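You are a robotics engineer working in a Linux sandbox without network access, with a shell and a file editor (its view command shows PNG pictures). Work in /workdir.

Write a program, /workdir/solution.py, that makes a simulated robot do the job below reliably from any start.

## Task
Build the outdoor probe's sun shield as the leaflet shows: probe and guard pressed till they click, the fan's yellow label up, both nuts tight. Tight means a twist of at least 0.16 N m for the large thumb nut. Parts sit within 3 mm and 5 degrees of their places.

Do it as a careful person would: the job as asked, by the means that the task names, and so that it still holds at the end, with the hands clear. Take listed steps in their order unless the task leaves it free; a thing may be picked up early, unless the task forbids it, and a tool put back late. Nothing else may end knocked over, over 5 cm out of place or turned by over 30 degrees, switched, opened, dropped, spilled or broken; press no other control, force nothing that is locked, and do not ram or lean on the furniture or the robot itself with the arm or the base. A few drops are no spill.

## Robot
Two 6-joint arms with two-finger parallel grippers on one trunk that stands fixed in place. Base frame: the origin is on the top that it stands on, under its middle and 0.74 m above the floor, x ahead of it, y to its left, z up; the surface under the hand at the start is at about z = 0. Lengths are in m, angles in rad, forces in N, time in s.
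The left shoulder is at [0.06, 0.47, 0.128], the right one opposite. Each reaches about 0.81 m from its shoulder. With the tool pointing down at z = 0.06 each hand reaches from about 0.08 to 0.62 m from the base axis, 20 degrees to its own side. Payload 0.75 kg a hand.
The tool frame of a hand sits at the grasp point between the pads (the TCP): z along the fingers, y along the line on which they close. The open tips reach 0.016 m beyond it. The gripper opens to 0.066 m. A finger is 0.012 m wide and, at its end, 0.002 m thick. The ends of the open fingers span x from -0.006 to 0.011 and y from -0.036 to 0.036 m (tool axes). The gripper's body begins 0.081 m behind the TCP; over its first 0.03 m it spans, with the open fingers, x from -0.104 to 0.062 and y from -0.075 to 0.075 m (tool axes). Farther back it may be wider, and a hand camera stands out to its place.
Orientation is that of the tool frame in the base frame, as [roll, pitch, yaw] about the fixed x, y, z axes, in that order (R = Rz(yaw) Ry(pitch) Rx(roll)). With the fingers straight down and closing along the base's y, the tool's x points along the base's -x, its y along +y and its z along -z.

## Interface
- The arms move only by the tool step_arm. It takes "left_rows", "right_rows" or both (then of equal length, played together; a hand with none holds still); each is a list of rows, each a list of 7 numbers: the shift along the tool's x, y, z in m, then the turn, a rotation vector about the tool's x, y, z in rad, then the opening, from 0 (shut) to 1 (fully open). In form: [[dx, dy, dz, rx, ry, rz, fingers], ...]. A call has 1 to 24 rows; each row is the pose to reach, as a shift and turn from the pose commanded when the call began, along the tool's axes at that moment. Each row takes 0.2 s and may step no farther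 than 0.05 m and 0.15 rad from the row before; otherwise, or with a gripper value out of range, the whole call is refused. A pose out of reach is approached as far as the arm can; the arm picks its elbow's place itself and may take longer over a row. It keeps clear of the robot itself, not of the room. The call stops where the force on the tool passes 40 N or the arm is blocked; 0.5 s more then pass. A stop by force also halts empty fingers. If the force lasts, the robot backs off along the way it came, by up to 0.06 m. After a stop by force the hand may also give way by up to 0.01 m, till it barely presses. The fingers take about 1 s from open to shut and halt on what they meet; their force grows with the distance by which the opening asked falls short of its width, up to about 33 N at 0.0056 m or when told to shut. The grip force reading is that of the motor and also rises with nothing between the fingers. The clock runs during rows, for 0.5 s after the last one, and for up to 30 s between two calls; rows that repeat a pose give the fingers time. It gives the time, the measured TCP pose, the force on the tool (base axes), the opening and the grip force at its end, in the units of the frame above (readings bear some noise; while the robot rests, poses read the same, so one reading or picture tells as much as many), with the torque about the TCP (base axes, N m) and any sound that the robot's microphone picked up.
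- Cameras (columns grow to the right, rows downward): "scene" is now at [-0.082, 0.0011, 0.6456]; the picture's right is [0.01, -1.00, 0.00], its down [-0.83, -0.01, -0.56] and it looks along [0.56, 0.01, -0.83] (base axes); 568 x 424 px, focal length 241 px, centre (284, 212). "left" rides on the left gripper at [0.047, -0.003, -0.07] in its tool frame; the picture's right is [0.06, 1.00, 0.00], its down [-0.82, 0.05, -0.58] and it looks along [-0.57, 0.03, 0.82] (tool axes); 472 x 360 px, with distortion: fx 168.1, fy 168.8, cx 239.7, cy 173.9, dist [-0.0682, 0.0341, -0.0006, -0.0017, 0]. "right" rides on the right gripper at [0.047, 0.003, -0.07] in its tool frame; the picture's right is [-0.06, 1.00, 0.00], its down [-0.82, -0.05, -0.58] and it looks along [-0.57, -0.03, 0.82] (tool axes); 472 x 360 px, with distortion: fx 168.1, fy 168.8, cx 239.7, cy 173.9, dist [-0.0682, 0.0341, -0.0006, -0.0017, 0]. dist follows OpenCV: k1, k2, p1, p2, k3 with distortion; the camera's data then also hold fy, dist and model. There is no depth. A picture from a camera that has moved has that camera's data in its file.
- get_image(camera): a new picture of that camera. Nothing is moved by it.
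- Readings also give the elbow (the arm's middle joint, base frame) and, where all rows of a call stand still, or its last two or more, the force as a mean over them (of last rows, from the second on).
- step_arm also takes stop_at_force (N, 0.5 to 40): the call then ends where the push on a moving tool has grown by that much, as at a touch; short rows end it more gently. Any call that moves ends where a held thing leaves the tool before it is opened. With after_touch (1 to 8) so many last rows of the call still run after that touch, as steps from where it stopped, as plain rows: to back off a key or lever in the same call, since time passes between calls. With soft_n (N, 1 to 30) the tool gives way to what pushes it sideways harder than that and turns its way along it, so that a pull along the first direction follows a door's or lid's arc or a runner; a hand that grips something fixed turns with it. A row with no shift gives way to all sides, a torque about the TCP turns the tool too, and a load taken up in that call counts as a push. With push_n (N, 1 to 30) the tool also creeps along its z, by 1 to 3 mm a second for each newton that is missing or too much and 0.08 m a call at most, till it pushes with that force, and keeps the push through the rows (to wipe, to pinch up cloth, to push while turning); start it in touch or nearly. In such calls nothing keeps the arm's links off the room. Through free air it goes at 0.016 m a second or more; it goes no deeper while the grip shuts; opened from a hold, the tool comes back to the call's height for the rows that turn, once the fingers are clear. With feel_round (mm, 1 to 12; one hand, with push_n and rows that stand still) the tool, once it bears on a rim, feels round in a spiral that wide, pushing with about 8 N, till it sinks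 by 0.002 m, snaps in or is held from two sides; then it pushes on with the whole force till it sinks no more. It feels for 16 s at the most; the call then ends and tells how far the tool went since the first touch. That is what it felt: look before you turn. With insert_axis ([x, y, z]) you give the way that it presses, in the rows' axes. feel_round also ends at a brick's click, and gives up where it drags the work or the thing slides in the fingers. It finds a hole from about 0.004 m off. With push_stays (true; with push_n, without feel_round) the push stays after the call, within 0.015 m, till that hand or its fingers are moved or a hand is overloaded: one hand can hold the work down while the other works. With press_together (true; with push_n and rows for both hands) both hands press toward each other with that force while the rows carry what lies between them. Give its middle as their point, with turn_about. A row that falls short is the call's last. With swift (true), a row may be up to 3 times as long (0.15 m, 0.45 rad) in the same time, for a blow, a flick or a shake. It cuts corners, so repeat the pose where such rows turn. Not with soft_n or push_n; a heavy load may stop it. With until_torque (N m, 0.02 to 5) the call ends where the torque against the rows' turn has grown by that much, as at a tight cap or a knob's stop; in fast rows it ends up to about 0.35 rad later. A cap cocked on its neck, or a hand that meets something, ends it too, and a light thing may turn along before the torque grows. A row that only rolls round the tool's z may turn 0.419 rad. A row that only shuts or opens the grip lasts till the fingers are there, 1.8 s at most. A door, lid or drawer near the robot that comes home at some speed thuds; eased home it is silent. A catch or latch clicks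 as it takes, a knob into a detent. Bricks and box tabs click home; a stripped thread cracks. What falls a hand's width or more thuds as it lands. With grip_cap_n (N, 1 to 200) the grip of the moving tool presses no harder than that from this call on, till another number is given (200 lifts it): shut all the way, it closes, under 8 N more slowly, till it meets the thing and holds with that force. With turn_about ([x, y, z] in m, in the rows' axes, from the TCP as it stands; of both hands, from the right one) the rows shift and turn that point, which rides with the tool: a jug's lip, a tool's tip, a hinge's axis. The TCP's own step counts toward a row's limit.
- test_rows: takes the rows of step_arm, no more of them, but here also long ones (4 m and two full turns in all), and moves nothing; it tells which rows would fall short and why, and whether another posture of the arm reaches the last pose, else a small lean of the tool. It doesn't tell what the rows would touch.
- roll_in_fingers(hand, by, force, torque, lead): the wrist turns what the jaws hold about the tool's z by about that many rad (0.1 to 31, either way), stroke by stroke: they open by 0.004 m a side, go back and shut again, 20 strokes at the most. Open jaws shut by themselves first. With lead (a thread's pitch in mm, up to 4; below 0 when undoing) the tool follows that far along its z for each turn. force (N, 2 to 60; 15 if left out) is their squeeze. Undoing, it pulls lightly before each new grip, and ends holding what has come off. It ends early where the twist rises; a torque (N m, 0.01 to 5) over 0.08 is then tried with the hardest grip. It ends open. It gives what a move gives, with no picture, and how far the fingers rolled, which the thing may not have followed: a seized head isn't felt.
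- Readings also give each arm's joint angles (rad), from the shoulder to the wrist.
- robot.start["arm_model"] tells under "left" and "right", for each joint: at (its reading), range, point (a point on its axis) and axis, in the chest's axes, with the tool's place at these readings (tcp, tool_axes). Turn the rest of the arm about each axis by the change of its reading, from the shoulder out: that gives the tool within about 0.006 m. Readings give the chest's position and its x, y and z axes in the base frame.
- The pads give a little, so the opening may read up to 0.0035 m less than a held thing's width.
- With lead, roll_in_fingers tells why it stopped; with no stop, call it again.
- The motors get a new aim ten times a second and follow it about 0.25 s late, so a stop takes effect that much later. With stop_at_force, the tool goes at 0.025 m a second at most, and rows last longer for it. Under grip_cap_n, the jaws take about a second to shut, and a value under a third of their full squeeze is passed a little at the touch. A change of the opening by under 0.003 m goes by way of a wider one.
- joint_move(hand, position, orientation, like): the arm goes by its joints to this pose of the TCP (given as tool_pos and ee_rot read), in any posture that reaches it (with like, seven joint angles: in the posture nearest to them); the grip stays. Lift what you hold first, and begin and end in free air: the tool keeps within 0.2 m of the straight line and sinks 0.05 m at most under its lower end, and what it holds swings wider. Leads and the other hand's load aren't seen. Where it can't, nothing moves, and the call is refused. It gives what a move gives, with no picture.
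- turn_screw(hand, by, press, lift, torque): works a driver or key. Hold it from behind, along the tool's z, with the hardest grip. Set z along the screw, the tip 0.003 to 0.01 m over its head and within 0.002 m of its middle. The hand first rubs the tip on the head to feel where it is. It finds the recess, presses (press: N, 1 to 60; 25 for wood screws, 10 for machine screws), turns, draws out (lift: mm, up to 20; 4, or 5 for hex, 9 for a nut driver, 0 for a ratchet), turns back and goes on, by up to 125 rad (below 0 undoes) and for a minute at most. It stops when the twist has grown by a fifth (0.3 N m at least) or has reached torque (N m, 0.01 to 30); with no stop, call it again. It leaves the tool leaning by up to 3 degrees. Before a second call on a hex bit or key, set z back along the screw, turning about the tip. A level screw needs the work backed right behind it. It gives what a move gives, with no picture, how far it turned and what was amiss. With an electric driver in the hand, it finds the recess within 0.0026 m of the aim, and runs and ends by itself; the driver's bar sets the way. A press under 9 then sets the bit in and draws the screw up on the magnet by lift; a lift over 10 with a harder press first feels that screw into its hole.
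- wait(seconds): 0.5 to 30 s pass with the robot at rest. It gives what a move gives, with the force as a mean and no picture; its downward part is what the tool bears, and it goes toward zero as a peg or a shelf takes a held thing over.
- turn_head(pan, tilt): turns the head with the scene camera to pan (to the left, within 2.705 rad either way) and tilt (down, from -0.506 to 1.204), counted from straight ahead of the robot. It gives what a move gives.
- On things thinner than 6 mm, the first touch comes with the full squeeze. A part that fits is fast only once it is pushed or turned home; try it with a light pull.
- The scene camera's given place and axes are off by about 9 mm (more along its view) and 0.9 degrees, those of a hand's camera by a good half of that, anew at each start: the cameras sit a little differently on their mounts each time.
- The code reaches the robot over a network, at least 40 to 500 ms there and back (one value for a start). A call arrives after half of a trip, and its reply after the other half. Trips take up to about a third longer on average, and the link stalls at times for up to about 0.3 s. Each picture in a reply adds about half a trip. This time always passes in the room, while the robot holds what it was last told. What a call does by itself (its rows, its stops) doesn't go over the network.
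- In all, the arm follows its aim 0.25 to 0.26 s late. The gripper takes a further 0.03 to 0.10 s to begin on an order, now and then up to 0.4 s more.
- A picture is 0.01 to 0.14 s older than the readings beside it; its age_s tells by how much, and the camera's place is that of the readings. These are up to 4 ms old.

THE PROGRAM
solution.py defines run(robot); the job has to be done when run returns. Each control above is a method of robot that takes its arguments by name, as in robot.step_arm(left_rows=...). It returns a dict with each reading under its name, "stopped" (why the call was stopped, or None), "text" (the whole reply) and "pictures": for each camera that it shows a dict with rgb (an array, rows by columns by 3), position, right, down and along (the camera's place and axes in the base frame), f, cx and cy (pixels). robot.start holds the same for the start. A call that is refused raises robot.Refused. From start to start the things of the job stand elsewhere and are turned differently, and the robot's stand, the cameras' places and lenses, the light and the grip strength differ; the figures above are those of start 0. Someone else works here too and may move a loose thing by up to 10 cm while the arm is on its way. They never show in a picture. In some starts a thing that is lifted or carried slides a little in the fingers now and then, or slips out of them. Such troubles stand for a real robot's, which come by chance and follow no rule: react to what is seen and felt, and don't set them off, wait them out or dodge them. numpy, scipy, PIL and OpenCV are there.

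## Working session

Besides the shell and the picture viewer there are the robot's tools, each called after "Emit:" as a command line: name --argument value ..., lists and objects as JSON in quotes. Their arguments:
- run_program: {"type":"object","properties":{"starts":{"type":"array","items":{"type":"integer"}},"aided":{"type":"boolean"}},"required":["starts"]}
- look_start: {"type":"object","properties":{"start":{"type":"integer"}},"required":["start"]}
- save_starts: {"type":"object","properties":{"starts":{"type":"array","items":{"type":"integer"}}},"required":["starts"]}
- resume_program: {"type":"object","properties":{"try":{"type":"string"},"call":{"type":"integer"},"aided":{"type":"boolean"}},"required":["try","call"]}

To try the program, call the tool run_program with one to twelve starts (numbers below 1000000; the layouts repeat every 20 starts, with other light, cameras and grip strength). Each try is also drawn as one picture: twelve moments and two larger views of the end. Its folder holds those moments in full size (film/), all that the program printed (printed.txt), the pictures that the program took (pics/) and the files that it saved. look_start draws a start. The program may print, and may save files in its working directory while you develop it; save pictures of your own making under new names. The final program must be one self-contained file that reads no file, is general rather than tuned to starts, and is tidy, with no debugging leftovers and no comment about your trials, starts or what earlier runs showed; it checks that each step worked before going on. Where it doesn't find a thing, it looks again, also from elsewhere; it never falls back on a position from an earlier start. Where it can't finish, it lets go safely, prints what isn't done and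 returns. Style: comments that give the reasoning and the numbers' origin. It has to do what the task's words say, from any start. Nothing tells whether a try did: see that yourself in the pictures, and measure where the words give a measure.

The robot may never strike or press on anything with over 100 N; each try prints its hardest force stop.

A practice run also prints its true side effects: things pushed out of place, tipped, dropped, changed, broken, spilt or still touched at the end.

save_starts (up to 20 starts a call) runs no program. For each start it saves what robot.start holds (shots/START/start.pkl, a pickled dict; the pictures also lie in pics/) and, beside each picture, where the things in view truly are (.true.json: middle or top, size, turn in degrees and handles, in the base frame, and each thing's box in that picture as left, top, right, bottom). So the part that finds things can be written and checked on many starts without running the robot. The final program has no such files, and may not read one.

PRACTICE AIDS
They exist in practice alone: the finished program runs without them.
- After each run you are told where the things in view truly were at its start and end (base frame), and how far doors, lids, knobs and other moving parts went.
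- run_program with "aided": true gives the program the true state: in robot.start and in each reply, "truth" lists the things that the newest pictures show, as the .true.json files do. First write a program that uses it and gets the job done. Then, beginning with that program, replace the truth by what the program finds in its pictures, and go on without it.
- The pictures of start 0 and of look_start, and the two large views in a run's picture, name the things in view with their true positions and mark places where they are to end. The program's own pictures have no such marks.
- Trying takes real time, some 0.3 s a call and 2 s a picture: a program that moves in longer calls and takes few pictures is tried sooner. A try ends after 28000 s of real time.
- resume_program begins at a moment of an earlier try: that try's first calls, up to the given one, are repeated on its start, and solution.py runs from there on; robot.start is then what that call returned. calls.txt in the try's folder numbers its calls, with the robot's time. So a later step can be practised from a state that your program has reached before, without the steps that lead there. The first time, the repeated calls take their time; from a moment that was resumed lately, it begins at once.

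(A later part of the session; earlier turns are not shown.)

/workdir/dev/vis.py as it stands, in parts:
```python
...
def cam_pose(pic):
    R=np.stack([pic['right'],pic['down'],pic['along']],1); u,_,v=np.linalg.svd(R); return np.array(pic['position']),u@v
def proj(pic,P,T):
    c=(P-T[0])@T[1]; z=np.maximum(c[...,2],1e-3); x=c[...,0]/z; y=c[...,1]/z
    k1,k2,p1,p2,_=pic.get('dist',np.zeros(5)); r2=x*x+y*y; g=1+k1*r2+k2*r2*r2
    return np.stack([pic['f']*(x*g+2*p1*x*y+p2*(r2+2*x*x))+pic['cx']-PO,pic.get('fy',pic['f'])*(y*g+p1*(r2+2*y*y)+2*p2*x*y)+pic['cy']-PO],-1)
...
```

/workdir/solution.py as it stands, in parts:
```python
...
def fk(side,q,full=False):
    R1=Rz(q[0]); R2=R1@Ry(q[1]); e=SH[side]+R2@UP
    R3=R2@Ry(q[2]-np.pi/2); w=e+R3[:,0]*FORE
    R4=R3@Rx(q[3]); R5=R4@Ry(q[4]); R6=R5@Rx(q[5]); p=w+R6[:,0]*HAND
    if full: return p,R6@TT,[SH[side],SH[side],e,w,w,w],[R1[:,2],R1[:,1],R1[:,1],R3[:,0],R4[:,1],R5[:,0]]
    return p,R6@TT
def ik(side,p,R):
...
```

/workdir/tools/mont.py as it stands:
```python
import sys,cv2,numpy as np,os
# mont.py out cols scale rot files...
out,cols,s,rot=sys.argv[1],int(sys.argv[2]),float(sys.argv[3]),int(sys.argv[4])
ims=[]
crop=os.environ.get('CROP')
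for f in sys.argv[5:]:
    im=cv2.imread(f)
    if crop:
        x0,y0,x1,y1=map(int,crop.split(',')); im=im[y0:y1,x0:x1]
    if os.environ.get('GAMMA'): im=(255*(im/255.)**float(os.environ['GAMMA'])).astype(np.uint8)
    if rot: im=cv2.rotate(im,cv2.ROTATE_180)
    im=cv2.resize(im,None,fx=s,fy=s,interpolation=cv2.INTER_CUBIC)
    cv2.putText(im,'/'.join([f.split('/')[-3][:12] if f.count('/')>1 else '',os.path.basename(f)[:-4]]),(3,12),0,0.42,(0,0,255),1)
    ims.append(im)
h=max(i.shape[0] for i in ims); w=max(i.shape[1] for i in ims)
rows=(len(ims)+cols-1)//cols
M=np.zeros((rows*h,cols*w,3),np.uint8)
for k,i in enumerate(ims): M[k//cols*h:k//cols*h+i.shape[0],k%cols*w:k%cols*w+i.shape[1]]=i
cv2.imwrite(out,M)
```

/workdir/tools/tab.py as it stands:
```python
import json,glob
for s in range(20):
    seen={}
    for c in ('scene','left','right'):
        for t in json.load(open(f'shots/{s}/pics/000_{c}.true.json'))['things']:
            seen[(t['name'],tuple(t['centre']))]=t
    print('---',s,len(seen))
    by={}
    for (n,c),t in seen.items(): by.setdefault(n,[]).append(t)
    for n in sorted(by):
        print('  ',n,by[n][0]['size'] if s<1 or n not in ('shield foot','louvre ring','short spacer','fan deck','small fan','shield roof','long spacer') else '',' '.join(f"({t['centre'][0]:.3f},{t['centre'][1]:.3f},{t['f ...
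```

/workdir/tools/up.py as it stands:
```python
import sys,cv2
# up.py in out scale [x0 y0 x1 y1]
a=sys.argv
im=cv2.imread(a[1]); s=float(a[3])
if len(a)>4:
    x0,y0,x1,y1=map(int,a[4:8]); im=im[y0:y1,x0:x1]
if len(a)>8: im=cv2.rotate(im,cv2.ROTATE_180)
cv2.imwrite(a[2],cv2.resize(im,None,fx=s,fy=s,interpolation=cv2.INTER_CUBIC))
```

```bash
cd /workdir; df -h . | tail -1; mkdir -p src; cat > src/10_geometry.py <<'E'
import re

import cv2
import numpy as np
from scipy import ndimage
from scipy.optimize import least_squares
from scipy.spatial.transform import Rotation

MM = 1e-3
DEG = np.pi / 180
UP = np.array([0.0, 0.0, 1.0])


class Setback(Exception):
    """A step did not work; the caller may try it again or give up."""


# ----------------------------------------------------------------------------
# Poses (4 x 4 matrices) and the arms' kinematics
# ----------------------------------------------------------------------------

def rot_x(a):
    c, s = np.cos(a), np.sin(a)
    return np.array([[1, 0, 0], [0, c, -s], [0, s, c]])


def rot_y(a):
    c, s = np.cos(a), np.sin(a)
    return np.array([[c, 0, s], [0, 1, 0], [-s, 0, c]])


def rot_z(a):
    c, s = np.cos(a), np.sin(a)
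    return np.array([[c, -s, 0], [s, c, 0], [0, 0, 1]])


def rot_exp(vector):
    return cv2.Rodrigues(np.asarray(vector, float))[0]


def rot_log(matrix):
    return Rotation.from_matrix(matrix).as_rotvec()


def pose(position=(0, 0, 0), rotation=None):
    T = np.eye(4)
    T[:3, 3] = position
    if rotation is not None:
        T[:3, :3] = rotation
    return T


def inverse(T):
    return pose(-T[:3, :3].T @ T[:3, 3], T[:3, :3].T)


def apply(T, points):
    return np.asarray(points, float) @ T[:3, :3].T + T[:3, 3]


def twist(six):
    """The pose made of a shift and a rotation vector."""
    return pose(six[:3], rot_exp(six[3:6]))


def shifted(T, by):
    return pose(T[:3, 3] + by, T[:3, :3])


def upright(x, y, z, yaw=0.0):
    return pose((x, y, z), rot_z(yaw))


def yaw_of(T):
    return np.arctan2(T[1, 0], T[0, 0])


def tilt_of(T):
    return np.arccos(np.clip(T[2, 2], -1, 1))


def wrap(angle, period=2 * np.pi):
    return (angle + period / 2) % period - period / 2


def length(v):
    return np.linalg.norm(v, axis=-1)


def unit(v):
    return v / (length(v)[..., None] + 1e-12)


def hand_rotation(heading, lean=0.0):
    """Fingers down, the camera looking toward `heading`; `lean` swings the tips that way."""
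    return rot_z(heading) @ rot_y(-lean) @ np.diag([-1.0, 1.0, -1.0])


# Link lengths and joint ranges as robot.start["arm_model"] gives them.
SHOULDER = {"left": np.array([0.06, 0.47, 0.1278]), "right": np.array([0.06, -0.47, 0.1278])}
UPPER_ARM = np.array([0.0596, 0.0, 0.3])
FOREARM, HAND = 0.3, 0.1998
JOINT_MIN = np.array([-3.05, -1.81, 0.04, -3.05, -1.83, -3.05])
JOINT_MAX = np.array([3.05, 1.22, 3.10, 3.05, 2.19, 3.05])
LINK_TO_TOOL = np.array([[0.0, 0, 1], [0, 1, 0], [-1, 0, 0]])
FULL_STRETCH = length(UPPER_ARM) + FOREARM


def forward(q):
    """Tool pose, seen from the shoulder, for six joint angles."""
    upper = rot_z(q[0]) @ rot_y(q[1])
    fore = upper @ rot_y(q[2] - np.pi / 2)
    hand = fore @ rot_x(q[3]) @ rot_y(q[4]) @ rot_x(q[5])
    return pose(upper @ UPPER_ARM + fore[:, 0] * FOREARM + hand[:, 0] * HAND, hand @ LINK_TO_TOOL)


def wrist_of(T):
    return T[:3, 3] - T[:3, 2] * HAND


def backward(T):
    """Joint angles (elbow up) for a tool pose seen from the shoulder; stretched if too far."""
    wrist, upper = wrist_of(T), length(UPPER_ARM)
    span = np.clip(length(wrist), 0.05, FULL_STRETCH - 1e-6)
    rise = np.arctan2(wrist[2], length(wrist[:2]))
    at_shoulder = np.arccos((upper**2 + span**2 - FOREARM**2) / (2 * upper * span))
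    at_wrist = np.arccos((FOREARM**2 + span**2 - upper**2) / (2 * FOREARM * span))
    waist = np.arctan2(wrist[1], wrist[0])
    shoulder = np.arctan2(UPPER_ARM[2], UPPER_ARM[0]) - rise - at_shoulder
    dip = at_wrist - rise
    M = (rot_z(waist) @ rot_y(dip)).T @ T[:3, :3] @ LINK_TO_TOOL.T
    return np.array([waist, shoulder, dip + np.pi / 2 - shoulder, np.arctan2(M[1, 0], -M[2, 0]),
                     np.arccos(np.clip(M[0, 0], -1, 1)), np.arctan2(M[0, 1], M[0, 2])])
E
cat > dev/rec.py <<'E'


# ---- development recorder ----
import pickle as _pk, time as _tm, traceback as _tb
np.set_printoptions(precision=4, suppress=True, linewidth=200)
class _Rec:
    def __init__(s, robot):
        s._r = robot; s.start = robot.start; s.Refused = robot.Refused; s.n = 0; s.truth = robot.start.get('truth')
        s._f = open('log.pkl', 'wb'); s._put('start', {}, robot.start)
    def _put(s, name, kw, o):
        o = dict(o); o['pictures'] = {k: {**v, 'rgb': cv2.imencode('.png', v['rgb'])[1]} for k, v in o.get('pictures', {}).items()}
        _pk.dump((name, kw, o), s._f); s._f.flush()
    def note(s, tag, **kw): _pk.dump(('note', dict(kw, tag=tag), {}), s._f); s._f.flush()
    def __getattr__(s, name):
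        f = getattr(s._r, name)
        def call(**kw):
            o = f(**kw); s.n += 1; s._put(name, kw, o); s.truth = o.get('truth', s.truth); return o
        return call
_run = run
def run(robot):
    global REC
    REC = _Rec(robot); t = _tm.time()
    try: _run(REC)
    finally: print('real %.0f s cpu %.0f s' % (_tm.time() - t, _tm.process_time()))
E
cat > dev/lg.py <<'E'
import pickle,cv2,glob
def load(run,decode=True):
    if not run.startswith(('/','.')): run=glob.glob('/workdir/runs/'+run)[0]
    f=open(run+'/log.pkl','rb'); out=[]
    while True:
        try: n,kw,o=pickle.load(f)
        except Exception: break
        if decode:
            for p in o.get('pictures',{}).values(): p['rgb']=cv2.imdecode(p['rgb'],1)
        out.append((n,kw,o))
    return out
E
cat > dev/x_data.py <<'E'

def rp(o,s): return pose(np.array(o[s+'_tool_pos'])-SHOULDER[s],Rotation.from_euler('xyz',o[s+'_ee_rot']).as_matrix())
class A:
    def __init__(s,r,side): s.r=r;s.side=side;s.cmd=rp(r.start,side);s.g=1.0
    def go(s,T=None,g=None,hold=2):
        if g is not None: s.g=g
        T=s.cmd if T is None else T
        assert length(wrist_of(T))<0.6,wrist_of(T)
        q0,q1=backward(s.cmd),backward(T); assert np.all(q1>JOINT_MIN) and np.all(q1<JOINT_MAX),q1
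        n=1
        while True:
            P=[forward(q0+(q1-q0)*k/n) for k in range(n+1)]
            D=[inverse(a)@b for a,b in zip(P,P[1:])]
            if all(length(d[:3,3])<.045 and length(rot_log(d[:3,:3]))<.145 for d in D): break
            n+=1
        P=P[1:]+P[-1:]*hold
        while P:
            c,P=P[:24],P[24:]
            rows=[[float(x) for x in (*d[:3,3],*rot_log(d[:3,:3]),s.g)] for d in (inverse(s.cmd)@p for p in c)]
            o=s.r.step_arm(**{s.side+'_rows':rows}); s.cmd=c[-1]
            if o['stopped'] or 'reach' in o['text']: print(o['text'][-300:]); s.cmd=rp(o,s.side)
    def polar(s,az,r,z,yaw=0,lean=0):
        az*=DEG; s.go(pose((r*np.cos(az),r*np.sin(az),z-.1278),hand_rotation(az+yaw*DEG,lean*DEG)))
    def pic(s,tag): s.r.note(tag); s.r.get_image(camera=s.side)
def run(robot):
    L,R=A(robot,'left'),A(robot,'right')
    L.polar(0,.26,.24); R.polar(0,.26,.24)
    robot.turn_head(pan=0.0,tilt=1.2); robot.note('scene'); robot.get_image(camera='scene')
    for a in [(-15,.3,.2,0,0),(-15,.3,.13,90,0),(-20,.36,.14,150,-15),(-20,.3,.14,-90,20),(-40,.3,.2,-150,0),(-65,.3,.2,0,0),(-68,.46,.2,0,0),(-48,.46,.2,0,0),(-32,.48,.2,0,0)]:
        L.polar(*a); L.pic('survey')
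    L.polar(-70,.3,.2,0,-20)
    for g in (1,.6,.3,0.1): L.go(g=g,hold=5); L.pic('finger')
    L.g=1; L.polar(0,.26,.24)
    for a in [(40,.24,.17,0,0),(75,.22,.17,0,0),(72,.38,.2,0,0),(48,.38,.2,0,0),(25,.38,.17,0,0),(25,.56,.17,0,10),(42,.5,.2,70,0),(55,.48,.2,-80,0)]:
        R.polar(*a); R.pic('survey')
    R.polar(70,.3,.2,0,-20)
    for g in (1,.6,.3,0.1): R.go(g=g,hold=5); R.pic('finger')
    R.g=1; R.polar(0,.26,.24)
    if abs(robot.start['head pan, tilt'][0]-0.014)<1e-3:
        robot.turn_head(pan=0.5,tilt=0.8); c=robot.get_image(camera='scene')['pictures']['scene']
        C=np.stack([c['right'],c['down'],c['along']],1); mid=c['position']+C[:,2]*0.3-SHOULDER['left']
        for z,x in ((C[:,0],C[:,1]),(C[:,0],-C[:,2]),(C[:,0],C[:,2]),(-C[:,2],C[:,1])):
            u,_,v=np.linalg.svd(np.stack([x,np.cross(z,x),z],1)); T=pose(mid+z*0.06,u@v)
            try: L.go(T,g=0.2)
            except AssertionError as e: print(e); continue
            robot.note('grip'); robot.get_image(camera='scene')
E
cat src/10_geometry.py dev/x_data.py dev/rec.py > solution.py
```

```text
/dev/vda        252G  1.6G   80G   2% /
```

Emit:
run_program --starts '[0,1,2,3,4,5,6,7,8,9]' --aided true

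```text
start 0: the program ran to its end; ended at 129 s after 71 calls; force stops 0; side effects: none; picture: runs/007_start0/film.png
truly, at the start (base frame, m): shield foot middle [0.367, 0.107, 0.073], turned -90.0 degrees; louvre ring middle [0.269, 0.362, 0.012], turned 20.0 degrees; short spacer middle [0.4, -0.283, 0.013], turned 159.0 degrees; short spacer middle [0.276, -0.041, 0.013], turned -76.0 degrees; louvre ring middle [0.231, 0.134, 0.007], turned 90.0 degrees; short spacer middle [0.34, -0.149, 0.013], turned -76.0 degrees; louvre ring middle [0.409, 0.444, 0.012], turned -85.0 degrees; short spacer middle [0.422, 0.004, 0.008], turned -77.0 degrees; short spacer middle [0.458, -0.261, 0.013], turned -53.0 degrees; fan deck middle [0.421, 0.305, 0.017], turned -85.0 degrees; small fan middle [0.485, 0.096, 0.01], turned 47.0 degrees; shield roof middle [0.432, -0.083, 0.019], turned -90.0 degrees; long spacer middle [0.37, -0.304, 0.019], turned 140.0 degrees; long spacer middle [0.373, -0.187, 0.024], turned 149.0 degrees; long probe middle [0.178, -0.209, 0.022], turned -161.0 degrees; sintered probe guard middle [0.233, 0.224, 0.018], turned 169.0 degrees
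truly, at the end (base frame, m): shield foot middle [0.367, 0.107, 0.073], turned -90.0 degrees; louvre ring middle [0.269, 0.362, 0.012], turned 20.0 degrees; short spacer middle [0.4, -0.283, 0.013], turned 159.0 degrees; short spacer middle [0.276, -0.041, 0.013], turned -76.0 degrees; louvre ring middle [0.231, 0.134, 0.007], turned 90.0 degrees; short spacer middle [0.34, -0.149, 0.013], turned -76.0 degrees; short spacer middle [0.163, 0.02, 0.008], turned 165.0 degrees; louvre ring middle [0.409, 0.444, 0.012], turned -85.0 degrees; short spacer middle [0.458, -0.261, 0.013], turned -53.0 degrees; fan deck middle [0.421, 0.305, 0.017], turned -85.0 degrees; small fan middle [0.485, 0.096, 0.01], turned 47.0 degrees; shield roof middle [0.432, -0.083, 0.019], turned -90.0 degrees; long spacer middle [0.37, -0.304, 0.019], turned 140.0 degrees; long spacer middle [0.373, -0.187, 0.024], turned 149.0 degrees; long probe middle [0.178, -0.209, 0.022], turned -161.0 degrees; sintered probe guard middle [0.233, 0.224, 0.018], turned 169.0 degrees
real 167 s cpu 2 s

start 1: the program ran to its end; ended at 85 s after 59 calls; force stops 0; side effects: none; picture: runs/007_start1/film.png
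truly, at the start (base frame, m): shield foot middle [0.395, 0.092, 0.073], turned -86.0 degrees; louvre ring middle [0.259, 0.424, 0.012], turned -79.0 degrees; short spacer middle [0.215, 0.129, 0.008], turned 70.0 degrees; short spacer middle [0.246, 0.05, 0.008], turned 151.0 degrees; louvre ring middle [0.285, 0.286, 0.012], turned -79.0 degrees; short spacer middle [0.415, -0.193, 0.013], turned -56.0 degrees; short spacer middle [0.519, -0.231, 0.008], turned -14.0 degrees; louvre ring middle [0.396, 0.45, 0.012], turned -79.0 degrees; short spacer middle [0.299, -0.266, 0.013], turned -88.0 degrees; short spacer middle [0.19, 0.093, 0.008], turned 36.0 degrees; fan deck middle [0.422, 0.313, 0.017], turned -79.0 degrees; small fan middle [0.114, -0.119, 0.01], turned -65.0 degrees; shield roof middle [0.423, -0.098, 0.019], turned -176.0 degrees; long spacer middle [0.1, -0.199, 0.019], turned -34.0 degrees; long spacer middle [0.563, -0.188, 0.019], turned -119.0 degrees; long probe middle [0.34, -0.012, 0.027], turned 118.0 degrees
truly, at the end (base frame, m): shield foot middle [0.395, 0.092, 0.073], turned -86.0 degrees; louvre ring middle [0.259, 0.424, 0.012], turned -79.0 degrees; short spacer middle [0.215, 0.129, 0.008], turned 70.0 degrees; short spacer middle [0.246, 0.05, 0.008], turned 151.0 degrees; louvre ring middle [0.285, 0.286, 0.012], turned -79.0 degrees; short spacer middle [0.415, -0.193, 0.013], turned -56.0 degrees; louvre ring middle [0.396, 0.45, 0.012], turned -79.0 degrees; short spacer middle [0.299, -0.266, 0.013], turned -88.0 degrees; short spacer middle [0.19, 0.093, 0.008], turned 36.0 degrees; fan deck middle [0.422, 0.313, 0.017], turned -79.0 degrees; small fan middle [0.114, -0.119, 0.01], turned -65.0 degrees; shield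 roof middle [0.423, -0.098, 0.019], turned -176.0 degrees; long spacer middle [0.1, -0.199, 0.019], turned -34.0 degrees; long spacer middle [0.563, -0.188, 0.019], turned -119.0 degrees; long probe middle [0.34, -0.012, 0.027], turned 118.0 degrees; sintered probe guard middle [0.146, 0.123, 0.013], turned 60.0 degrees
real 121 s cpu 2 s

start 2: the program ran to its end; ended at 96 s after 59 calls; force stops 0; side effects: none; picture: runs/007_start2/film.png
truly, at the start (base frame, m): shield foot middle [0.369, 0.101, 0.073], turned -90.0 degrees; louvre ring middle [0.287, 0.422, 0.012], turned -95.0 degrees; short spacer middle [0.652, -0.189, 0.008], turned -149.0 degrees; short spacer middle [0.219, 0.131, 0.008], turned -138.0 degrees; louvre ring middle [0.261, 0.274, 0.012], turned -172.0 degrees; short spacer middle [0.134, -0.235, 0.008], turned 150.0 degrees; short spacer middle [0.436, -0.245, 0.013], turned 24.0 degrees; louvre ring middle [0.426, 0.41, 0.012], turned -95.0 degrees; short spacer middle [0.197, 0.027, 0.008], turned -54.0 degrees; short spacer middle [0.252, 0.068, 0.008], turned 150.0 degrees; fan deck middle [0.413, 0.27, 0.017], turned -95.0 degrees; small fan middle [0.108, -0.167, 0.01], turned 88.0 degrees; shield roof middle [0.432, -0.083, 0.019], turned -90.0 degrees; long spacer middle [0.326, -0.078, 0.024], turned -10.0 degrees; long spacer middle [0.293, -0.169, 0.024], turned -150.0 degrees; long probe middle [0.498, 0.134, 0.022], turned 146.0 degrees
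truly, at the end (base frame, m): shield foot middle [0.369, 0.101, 0.073], turned -90.0 degrees; louvre ring middle [0.287, 0.422, 0.012], turned -95.0 degrees; short spacer middle [0.652, -0.189, 0.008], turned -149.0 degrees; short spacer middle [0.219, 0.131, 0.008], turned -138.0 degrees; louvre ring middle [0.261, 0.274, 0.012], turned -172.0 degrees; short spacer middle [0.134, -0.235, 0.008], turned 150.0 degrees; short spacer middle [0.436, -0.245, 0.013], turned 24.0 degrees; louvre ring middle [0.426, 0.41, 0.012], turned -95.0 degrees; short spacer middle [0.197, 0.027, 0.008], turned -54.0 degrees; short spacer middle [0.252, 0.068, 0.008], turned 150.0 degrees; fan deck middle [0.413, 0.27, 0.017], turned -95.0 degrees; small fan middle [0.108, -0.167, 0.01], turned 88.0 degrees; shield roof middle [0.432, -0.083, 0.019], turned -90.0 degrees; long spacer middle [0.326, -0.078, 0.024], turned -10.0 degrees; long spacer middle [0.293, -0.169, 0.024], turned -150.0 degrees; long probe middle [0.498, 0.134, 0.022], turned 146.0 degrees
real 128 s cpu 2 s

start 3: the program ran to its end; ended at 83 s after 59 calls; force stops 0; side effects: none; picture: runs/007_start3/film.png
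truly, at the start (base frame, m): shield foot middle [0.393, 0.071, 0.073], turned 172.0 degrees; louvre ring middle [0.284, 0.391, 0.012], turned -92.0 degrees; short spacer middle [0.156, 0.033, 0.008], turned -50.0 degrees; short spacer middle [0.232, -0.032, 0.008], turned -51.0 degrees; louvre ring middle [0.28, 0.251, 0.012], turned -92.0 degrees; short spacer middle [0.316, -0.353, 0.008], turned -110.0 degrees; short spacer middle [0.437, -0.244, 0.013], turned 164.0 degrees; louvre ring middle [0.423, 0.387, 0.012], turned -92.0 degrees; short spacer middle [0.193, -0.14, 0.008], turned -7.0 degrees; short spacer middle [0.256, 0.08, 0.008], turned -111.0 degrees; fan deck middle [0.419, 0.247, 0.017], turned -92.0 degrees; small fan middle [0.296, -0.277, 0.015], turned 121.0 degrees; shield roof middle [0.432, -0.133, 0.019], turned -90.0 degrees; long spacer middle [0.616, -0.315, 0.019], turned -77.0 degrees; long spacer middle [0.215, -0.336, 0.019], turned -78.0 degrees; long probe middle [0.129, 0.096, 0.022], turned -37.0 degrees
truly, at the end (base frame, m): shield foot middle [0.393, 0.071, 0.073], turned 172.0 degrees; louvre ring middle [0.284, 0.391, 0.012], turned -92.0 degrees; short spacer middle [0.156, 0.033, 0.008], turned -50.0 degrees; short spacer middle [0.232, -0.032, 0.008], turned -51.0 degrees; louvre ring middle [0.28, 0.251, 0.012], turned -92.0 degrees; short spacer middle [0.316, -0.353, 0.008], turned -110.0 degrees; short spacer middle [0.437, -0.244, 0.013], turned 164.0 degrees; louvre ring middle [0.423, 0.387, 0.012], turned -92.0 degrees; short spacer middle [0.193, -0.14, 0.008], turned -7.0 degrees; short spacer middle [0.256, 0.08, 0.008], turned -111.0 degrees; fan deck middle [0.419, 0.247, 0.017], turned -92.0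 degrees; small fan middle [0.296, -0.277, 0.015], turned 121.0 degrees; shield roof middle [0.432, -0.133, 0.019], turned -90.0 degrees; long spacer middle [0.616, -0.315, 0.019], turned -77.0 degrees; long spacer middle [0.215, -0.336, 0.019], turned -78.0 degrees; long probe middle [0.129, 0.096, 0.022], turned -37.0 degrees
real 117 s cpu 2 s

start 4: the program ran to its end; ended at 91 s after 59 calls; force stops 0; side effects: none; picture: runs/007_start4/film.png
truly, at the start (base frame, m): shield foot middle [0.362, 0.098, 0.073], turned 101.0 degrees; louvre ring middle [0.263, 0.447, 0.012], turned -85.0 degrees; short spacer middle [0.233, -0.282, 0.013], turned 61.0 degrees; short spacer middle [0.582, -0.188, 0.008], turned 164.0 degrees; louvre ring middle [0.275, 0.307, 0.012], turned -85.0 degrees; short spacer middle [0.266, -0.073, 0.013], turned 139.0 degrees; short spacer middle [0.155, -0.189, 0.008], turned -24.0 degrees; louvre ring middle [0.402, 0.459, 0.012], turned -85.0 degrees; short spacer middle [0.329, -0.272, 0.013], turned -159.0 degrees; short spacer middle [0.663, -0.206, 0.008], turned 135.0 degrees; fan deck middle [0.415, 0.32, 0.017], turned -85.0 degrees; small fan middle [0.219, 0.122, 0.01], turned 40.0 degrees; shield roof middle [0.432, -0.083, 0.019], turned -90.0 degrees; long spacer middle [0.272, -0.028, 0.024], turned 29.0 degrees; long spacer middle [0.269, -0.259, 0.024], turned 134.0 degrees; long probe middle [0.521, -0.148, 0.022], turned -22.0 degrees
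truly, at the end (base frame, m): shield foot middle [0.362, 0.098, 0.073], turned 101.0 degrees; louvre ring middle [0.263, 0.447, 0.012], turned -85.0 degrees; short spacer middle [0.233, -0.282, 0.013], turned 61.0 degrees; short spacer middle [0.582, -0.188, 0.008], turned 164.0 degrees; louvre ring middle [0.275, 0.307, 0.012], turned -85.0 degrees; short spacer middle [0.266, -0.073, 0.013], turned 139.0 degrees; short spacer middle [0.155, -0.189, 0.008], turned -24.0 degrees; louvre ring middle [0.402, 0.459, 0.012], turned -85.0 degrees; short spacer middle [0.329, -0.272, 0.013], turned -159.0 degrees; short spacer middle [0.663, -0.206, 0.008], turned 135.0 degrees; fan deck middle [0.415, 0.32, 0.017], turned -85.0 degrees; small fan middle [0.219, 0.122, 0.01], turned 40.0 degrees; shield roof middle [0.432, -0.083, 0.019], turned -90.0 degrees; long spacer middle [0.272, -0.028, 0.024], turned 29.0 degrees; long spacer middle [0.269, -0.259, 0.024], turned 134.0 degrees; long probe middle [0.521, -0.148, 0.022], turned -22.0 degrees
real 122 s cpu 2 s

start 5: the program ran to its end; ended at 96 s after 59 calls; force stops 0; side effects: none; picture: runs/007_start5/film.png
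truly, at the start (base frame, m): shield foot middle [0.378, 0.105, 0.073], turned -89.0 degrees; louvre ring middle [0.262, 0.444, 0.012], turned -83.0 degrees; short spacer middle [0.134, -0.089, 0.008], turned 27.0 degrees; short spacer middle [0.335, -0.021, 0.013], turned 175.0 degrees; louvre ring middle [0.28, 0.305, 0.012], turned -83.0 degrees; short spacer middle [0.152, -0.195, 0.008], turned -132.0 degrees; short spacer middle [0.196, -0.053, 0.008], turned 26.0 degrees; louvre ring middle [0.401, 0.461, 0.012], turned -83.0 degrees; short spacer middle [0.269, 0.193, 0.008], turned -50.0 degrees; short spacer middle [0.5, 0.026, 0.008], turned 2.0 degrees; fan deck middle [0.419, 0.322, 0.017], turned -83.0 degrees; small fan middle [0.42, -0.218, 0.015], turned -94.0 degrees; shield roof middle [0.432, -0.083, 0.019], turned -90.0 degrees; long spacer middle [0.47, 0.107, 0.019], turned 129.0 degrees; long spacer middle [0.281, -0.111, 0.024], turned 34.0 degrees; long probe middle [0.5, 0.072, 0.022], turned -5.0 degrees
truly, at the end (base frame, m): shield foot middle [0.378, 0.105, 0.073], turned -89.0 degrees; louvre ring middle [0.262, 0.444, 0.012], turned -83.0 degrees; short spacer middle [0.335, -0.021, 0.013], turned 175.0 degrees; louvre ring middle [0.28, 0.305, 0.012], turned -83.0 degrees; louvre ring middle [0.401, 0.461, 0.012], turned -83.0 degrees; short spacer middle [0.269, 0.193, 0.008], turned -50.0 degrees; fan deck middle [0.419, 0.322, 0.017], turned -83.0 degrees; small fan middle [0.42, -0.218, 0.015], turned -94.0 degrees; shield roof middle [0.432, -0.083, 0.019], turned -90.0 degrees; long spacer middle [0.47, 0.107, 0.019], turned 129.0 degrees; long spacer middle [0.281, -0.111, 0.024], turned 34.0 degrees; long probe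 middle [0.5, 0.072, 0.022], turned -5.0 degrees; sintered probe guard middle [0.24, -0.179, 0.018], turned -99.0 degrees; large thumb nut middle [0.341, -0.271, 0.012], turned -53.0 degrees; large thumb nut middle [0.279, -0.262, 0.012], turned -104.0 degrees; green t-shirt middle [0.307, -0.488, 0.039], its own corners (two of the hem, then the upper outer ends) [[0.388, -0.492, 0.006], [0.312, -0.511, 0.005], [0.291, -0.39, 0.005], [0.368, -0.561, 0.007]], the middle of its top edge [0.215, -0.435, 0.006], 17% lying open
real 124 s cpu 2 s

start 6: the program ran to its end; ended at 88 s after 59 calls; force stops 0; side effects: none; picture: runs/007_start6/film.png
truly, at the start (base frame, m): shield foot middle [0.253, 0.107, 0.073], turned -7.0 degrees; louvre ring middle [0.302, 0.432, 0.012], turned -90.0 degrees; short spacer middle [0.481, -0.303, 0.008], turned 68.0 degrees; short spacer middle [0.547, -0.165, 0.008], turned -69.0 degrees; louvre ring middle [0.302, 0.292, 0.012], turned -90.0 degrees; short spacer middle [0.253, -0.03, 0.013], turned 143.0 degrees; short spacer middle [0.27, -0.194, 0.013], turned 58.0 degrees; louvre ring middle [0.442, 0.431, 0.012], turned -90.0 degrees; short spacer middle [0.43, 0.007, 0.008], turned 172.0 degrees; short spacer middle [0.167, -0.281, 0.008], turned -166.0 degrees; fan deck middle [0.442, 0.291, 0.017], turned -90.0 degrees; small fan middle [0.343, -0.218, 0.015], turned 18.0 degrees; shield roof middle [0.432, -0.083, 0.019], turned -90.0 degrees; long spacer middle [0.45, 0.045, 0.019], turned -3.0 degrees; long spacer middle [0.385, -0.279, 0.024], turned -93.0 degrees; long probe middle [0.233, -0.146, 0.027], turned -96.0 degrees
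truly, at the end (base frame, m): shield foot middle [0.253, 0.107, 0.073], turned -7.0 degrees; louvre ring middle [0.302, 0.432, 0.012], turned -90.0 degrees; short spacer middle [0.481, -0.303, 0.008], turned 68.0 degrees; louvre ring middle [0.302, 0.292, 0.012], turned -90.0 degrees; short spacer middle [0.253, -0.03, 0.013], turned 143.0 degrees; short spacer middle [0.27, -0.194, 0.013], turned 58.0 degrees; louvre ring middle [0.442, 0.431, 0.012], turned -90.0 degrees; short spacer middle [0.43, 0.007, 0.008], turned 172.0 degrees; short spacer middle [0.167, -0.281, 0.008], turned -166.0 degrees; fan deck middle [0.442, 0.291, 0.017], turned -90.0 degrees; small fan middle [0.343, -0.218, 0.015], turned 18.0 degrees; shield roof middle [0.432, -0.083, 0.019], turned -90.0 degrees; long spacer middle [0.45, 0.045, 0.019], turned -3.0 degrees; long spacer middle [0.385, -0.279, 0.024], turned -93.0 degrees; long probe middle [0.233, -0.146, 0.027], turned -96.0 degrees; sintered probe guard middle [0.102, -0.086, 0.013], turned -55.0 degrees
real 118 s cpu 2 s

start 7: the program ran to its end; ended at 95 s after 59 calls; force stops 0; side effects: none; picture: runs/007_start7/film.png
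truly, at the start (base frame, m): shield foot middle [0.365, 0.106, 0.073], turned 84.0 degrees; louvre ring middle [0.289, 0.445, 0.012], turned -99.0 degrees; short spacer middle [0.345, -0.213, 0.013], turned 172.0 degrees; short spacer middle [0.189, -0.244, 0.008], turned 135.0 degrees; louvre ring middle [0.267, 0.306, 0.012], turned -99.0 degrees; short spacer middle [0.347, -0.164, 0.013], turned 107.0 degrees; louvre ring middle [0.428, 0.422, 0.012], turned -99.0 degrees; short spacer middle [0.159, 0.062, 0.008], turned -11.0 degrees; short spacer middle [0.192, -0.064, 0.008], turned 94.0 degrees; fan deck middle [0.405, 0.284, 0.017], turned -99.0 degrees; small fan middle [0.597, -0.163, 0.01], turned -129.0 degrees; shield roof middle [0.432, -0.083, 0.019], turned -90.0 degrees; long spacer middle [0.326, -0.058, 0.024], turned -55.0 degrees; long spacer middle [0.588, -0.241, 0.019], turned -156.0 degrees; long probe middle [0.493, 0.124, 0.022], turned -34.0 degrees; sintered probe guard middle [0.279, -0.231, 0.018], turned -114.0 degrees
truly, at the end (base frame, m): shield foot middle [0.365, 0.106, 0.073], turned 84.0 degrees; louvre ring middle [0.289, 0.445, 0.012], turned -99.0 degrees; short spacer middle [0.345, -0.213, 0.013], turned 172.0 degrees; louvre ring middle [0.267, 0.306, 0.012], turned -99.0 degrees; short spacer middle [0.347, -0.164, 0.013], turned 107.0 degrees; short spacer middle [0.424, -0.221, 0.013], turned 74.0 degrees; louvre ring middle [0.428, 0.422, 0.012], turned -99.0 degrees; fan deck middle [0.405, 0.284, 0.017], turned -99.0 degrees; small fan middle [0.597, -0.163, 0.01], turned -129.0 degrees; shield roof middle [0.432, -0.083, 0.019], turned -90.0 degrees; long spacer middle [0.326, -0.058, 0.024], turned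 -55.0 degrees; long spacer middle [0.588, -0.241, 0.019], turned -156.0 degrees; sintered probe guard middle [0.279, -0.231, 0.018], turned -114.0 degrees; large thumb nut middle [0.149, 0.165, 0.007], turned -43.0 degrees; large thumb nut middle [0.171, -0.013, 0.007], turned 125.0 degrees; green t-shirt middle [0.307, -0.488, 0.039], its own corners (two of the hem, then the upper outer ends) [[0.388, -0.492, 0.006], [0.312, -0.511, 0.005], [0.291, -0.39, 0.005], [0.368, -0.561, 0.007]], the middle of its top edge [0.215, -0.435, 0.006], 17% lying open
real 124 s cpu 2 s

start 8: the program ran to its end; ended at 87 s after 59 calls; force stops 0; side effects: none; picture: runs/007_start8/film.png
truly, at the start (base frame, m): shield foot middle [0.386, 0.132, 0.073], turned 86.0 degrees; louvre ring middle [0.295, 0.44, 0.012], turned -90.0 degrees; short spacer middle [0.431, -0.033, 0.013], turned -154.0 degrees; short spacer middle [0.099, -0.252, 0.008], turned -8.0 degrees; louvre ring middle [0.294, 0.3, 0.012], turned -90.0 degrees; short spacer middle [0.375, -0.207, 0.013], turned 117.0 degrees; short spacer middle [0.43, 0.004, 0.008], turned -9.0 degrees; louvre ring middle [0.435, 0.439, 0.012], turned -90.0 degrees; short spacer middle [0.633, -0.192, 0.008], turned -60.0 degrees; short spacer middle [0.129, 0.004, 0.008], turned -27.0 degrees; fan deck middle [0.434, 0.299, 0.017], turned -90.0 degrees; small fan middle [0.446, -0.121, 0.015], turned -167.0 degrees; shield roof middle [0.164, 0.094, 0.014], turned -96.0 degrees; long spacer middle [0.081, -0.099, 0.019], turned -65.0 degrees; long spacer middle [0.312, -0.252, 0.024], turned -84.0 degrees; long probe middle [0.203, -0.174, 0.022], turned -52.0 degrees
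truly, at the end (base frame, m): shield foot middle [0.386, 0.132, 0.073], turned 86.0 degrees; louvre ring middle [0.295, 0.44, 0.012], turned -90.0 degrees; short spacer middle [0.431, -0.033, 0.013], turned -154.0 degrees; short spacer middle [0.099, -0.252, 0.008], turned -8.0 degrees; louvre ring middle [0.294, 0.3, 0.012], turned -90.0 degrees; short spacer middle [0.375, -0.207, 0.013], turned 117.0 degrees; short spacer middle [0.43, 0.004, 0.008], turned -9.0 degrees; louvre ring middle [0.435, 0.439, 0.012], turned -90.0 degrees; short spacer middle [0.633, -0.192, 0.008], turned -60.0 degrees; short spacer middle [0.129, 0.004, 0.008], turned -27.0 degrees; fan deck middle [0.434, 0.299, 0.017], turned -90.0 degrees; small fan middle [0.446, -0.121, 0.015], turned -167.0 degrees; shield roof middle [0.164, 0.094, 0.014], turned -96.0 degrees; long spacer middle [0.081, -0.099, 0.019], turned -65.0 degrees; long spacer middle [0.312, -0.252, 0.024], turned -84.0 degrees; long probe middle [0.203, -0.174, 0.022], turned -52.0 degrees
real 113 s cpu 2 s

start 9: the program ran to its end; ended at 82 s after 59 calls; force stops 0; side effects: none; picture: runs/007_start9/film.png
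truly, at the start (base frame, m): shield foot middle [0.373, 0.114, 0.073], turned -88.0 degrees; louvre ring middle [0.27, 0.438, 0.012], turned -91.0 degrees; louvre ring middle [0.268, 0.298, 0.012], turned -91.0 degrees; short spacer middle [0.164, 0.002, 0.008], turned 171.0 degrees; louvre ring middle [0.41, 0.436, 0.012], turned -91.0 degrees; short spacer middle [0.162, -0.248, 0.008], turned 2.0 degrees; short spacer middle [0.601, -0.158, 0.008], turned 164.0 degrees; fan deck middle [0.408, 0.296, 0.017], turned -91.0 degrees; small fan middle [0.581, -0.22, 0.01], turned 89.0 degrees; shield roof middle [0.432, -0.083, 0.019], turned -90.0 degrees; long spacer middle [0.492, 0.029, 0.019], turned -102.0 degrees; long spacer middle [0.31, -0.015, 0.024], turned -98.0 degrees; long probe middle [0.231, -0.213, 0.027], turned 9.0 degrees; sintered probe guard middle [0.433, 0.007, 0.013], turned -30.0 degrees; large thumb nut middle [0.181, -0.147, 0.007], turned 153.0 degrees; large thumb nut middle [0.48, 0.183, 0.007], turned 0.0 degrees
truly, at the end (base frame, m): shield foot middle [0.373, 0.114, 0.073], turned -88.0 degrees; louvre ring middle [0.27, 0.438, 0.012], turned -91.0 degrees; short spacer middle [0.409, -0.266, 0.013], turned 126.0 degrees; louvre ring middle [0.268, 0.298, 0.012], turned -91.0 degrees; louvre ring middle [0.41, 0.436, 0.012], turned -91.0 degrees; fan deck middle [0.408, 0.296, 0.017], turned -91.0 degrees; small fan middle [0.581, -0.22, 0.01], turned 89.0 degrees; shield roof middle [0.432, -0.083, 0.019], turned -90.0 degrees; long spacer middle [0.492, 0.029, 0.019], turned -102.0 degrees; long spacer middle [0.31, -0.015, 0.024], turned -98.0 degrees; long probe middle [0.231, -0.213, 0.027], turned 9.0 degrees;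 sintered probe guard middle [0.433, 0.007, 0.013], turned -30.0 degrees; large thumb nut middle [0.181, -0.147, 0.007], turned 153.0 degrees; green t-shirt middle [0.307, -0.488, 0.039], its own corners (two of the hem, then the upper outer ends) [[0.388, -0.493, 0.006], [0.312, -0.511, 0.005], [0.291, -0.39, 0.005], [0.368, -0.561, 0.007]], the middle of its top edge [0.215, -0.435, 0.006], 17% lying open; washing basket middle [0.422, -0.478, 0.043], turned -90.0 degrees; green parts board middle [0.339, 0.367, 0.005], turned -91.0 degrees
real 112 s cpu 2 s
```

```bash
du -sh /workdir/runs
```

```text
388M	/workdir/runs
```

```bash
cd /workdir
cd dev; cat > t4.py <<'E'
from vis import *; import lg
L=lg.load('007_start0'); out=[]
for i,(n,kw,o) in enumerate(L):
    if n=='note' and kw['tag']=='grip':
        pic=L[i+1][2]['pictures']['scene']; p,R=pose(L[i-1][2],'left'); p,R=fk('left',ik('left',p,R)+np.array([4.5,-2.5,3,-17.3,35,55])*1e-3); p=p+[.006,.003,0]
        T=cam_pose(pic); v=R.T@(T[0]-p); k=np.argmax(abs(v)); a,b=[j for j in range(3) if j!=k]; print(v,'horizontal','xyz'[a],'vertical','xyz'[b])
        g=np.arange(-120,120.01,1/3)*1e-3; A,B=np.meshgrid(g,g); P=np.zeros(A.shape+(3,)); P[...,a]=A; P[...,b]=B; P[...,2]-=0.08
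        px=proj(pic,P@R.T+p,T).astype(np.float32); im=cv2.remap(pic['rgb'][...,::-1].copy(),px[...,0],px[...,1],cv2.INTER_CUBIC); im=(255*(im/255)**.55).astype(np.uint8)
        for u in range(0,721,30):
            for w in range(0,721,30): cv2.circle(im,(u,w),2 if u==360 or w==(600 if b==2 else 360) else 1,(0,0,255),-1)
        out.append(im)
while len(out)<4: out.append(out[0]*0)
cv2.imwrite('../v/a.png',np.vstack([np.hstack(out[:2]),np.hstack(out[2:])]))
E
python3 t4.py
```

```text
[-0.01466945 -0.31083475 -0.07383424] horizontal x vertical z
[ 0.31059633 -0.01391379 -0.07116304] horizontal y vertical z
[-0.31061679  0.01916025 -0.07147206] horizontal y vertical z
[0.00723169 0.01595061 0.24635237] horizontal x vertical y
```

View /workdir/v/a.png

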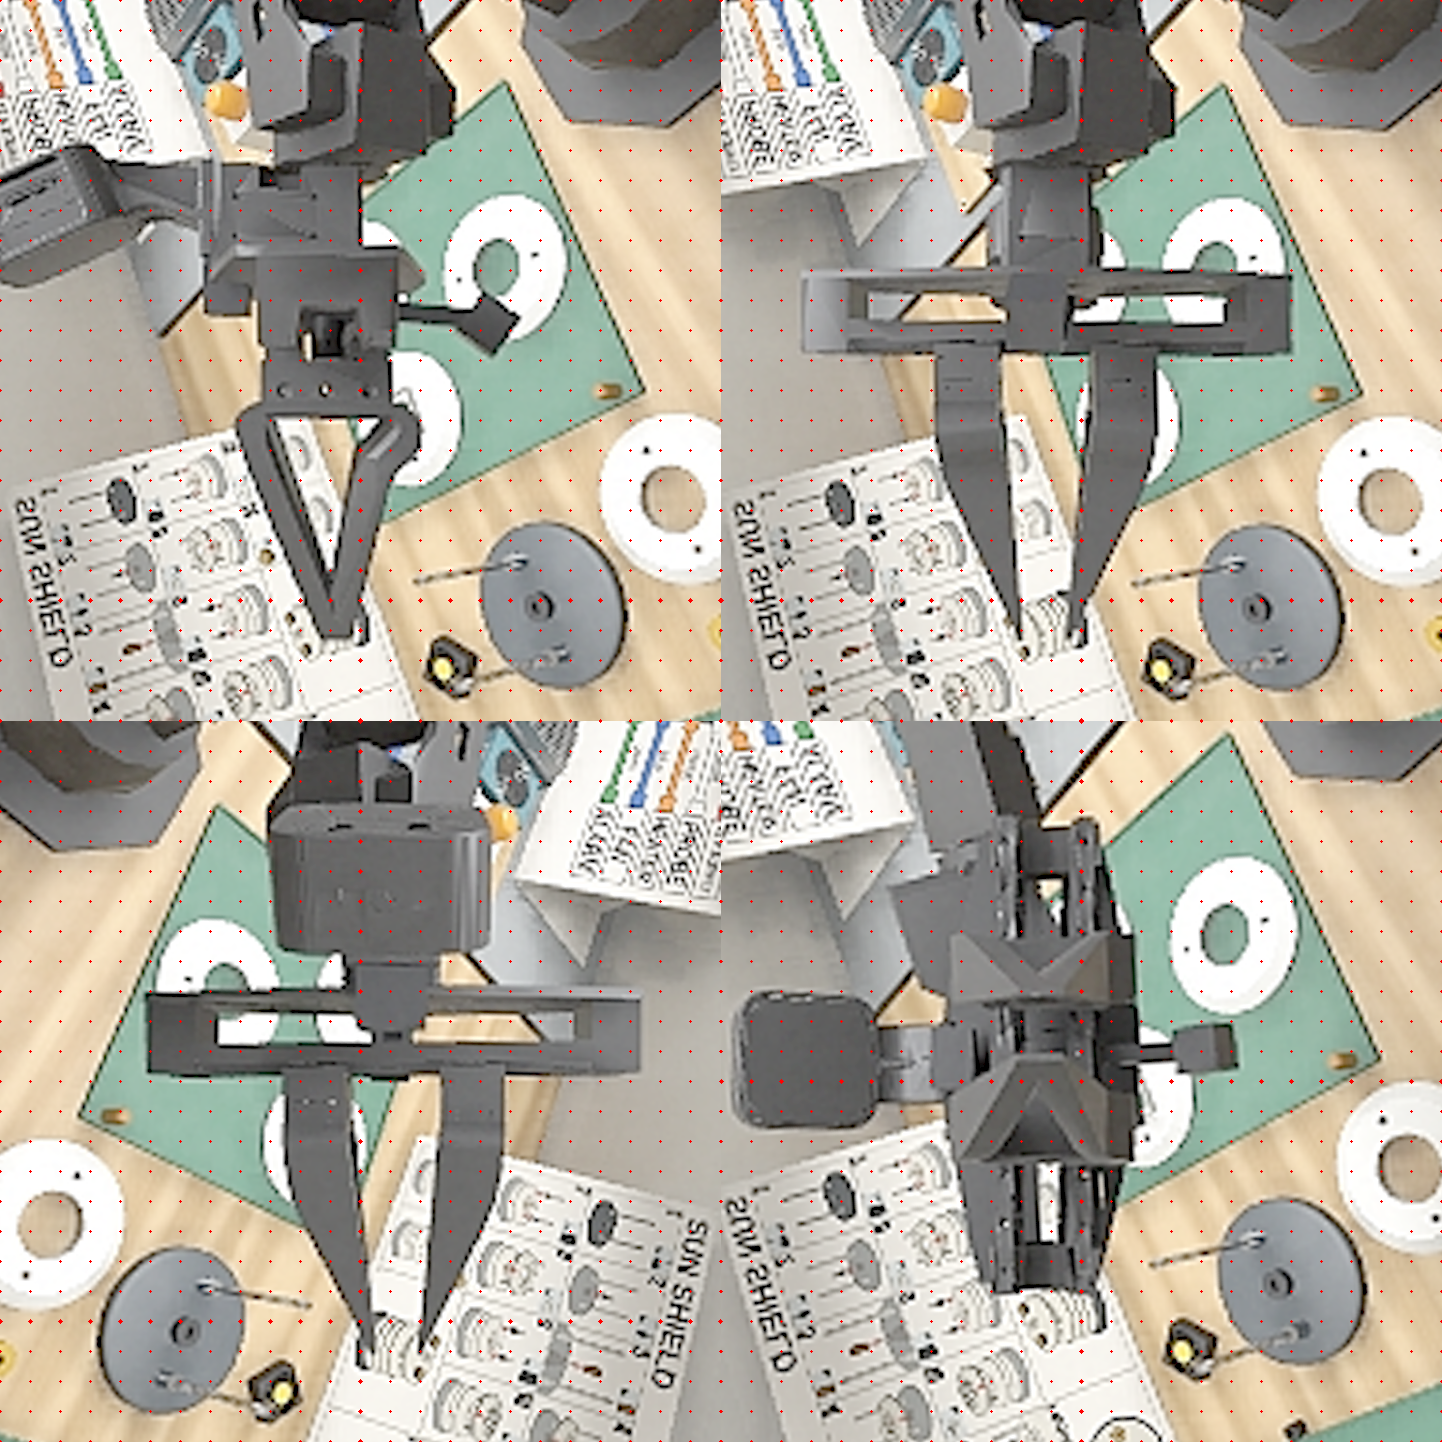

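```bash
cd /workdir; F=$(ls runs/007_start7/pics/*.png | grep -v "/000_" | grep -v scene | sed -n '1p;3p;6,9p;12p;14,21p'); python3 tools/mont.py v/a.png 4 0.85 1 $F; S=$(for s in 1 3 4 5 8 9; do ls runs/007_start$s/pics/*scene.png | sed -n 2p; done); CROP=120,50,440,290 python3 tools/mont.py v/b.png 3 1.7 0 $S
```

```text
(no output)
```

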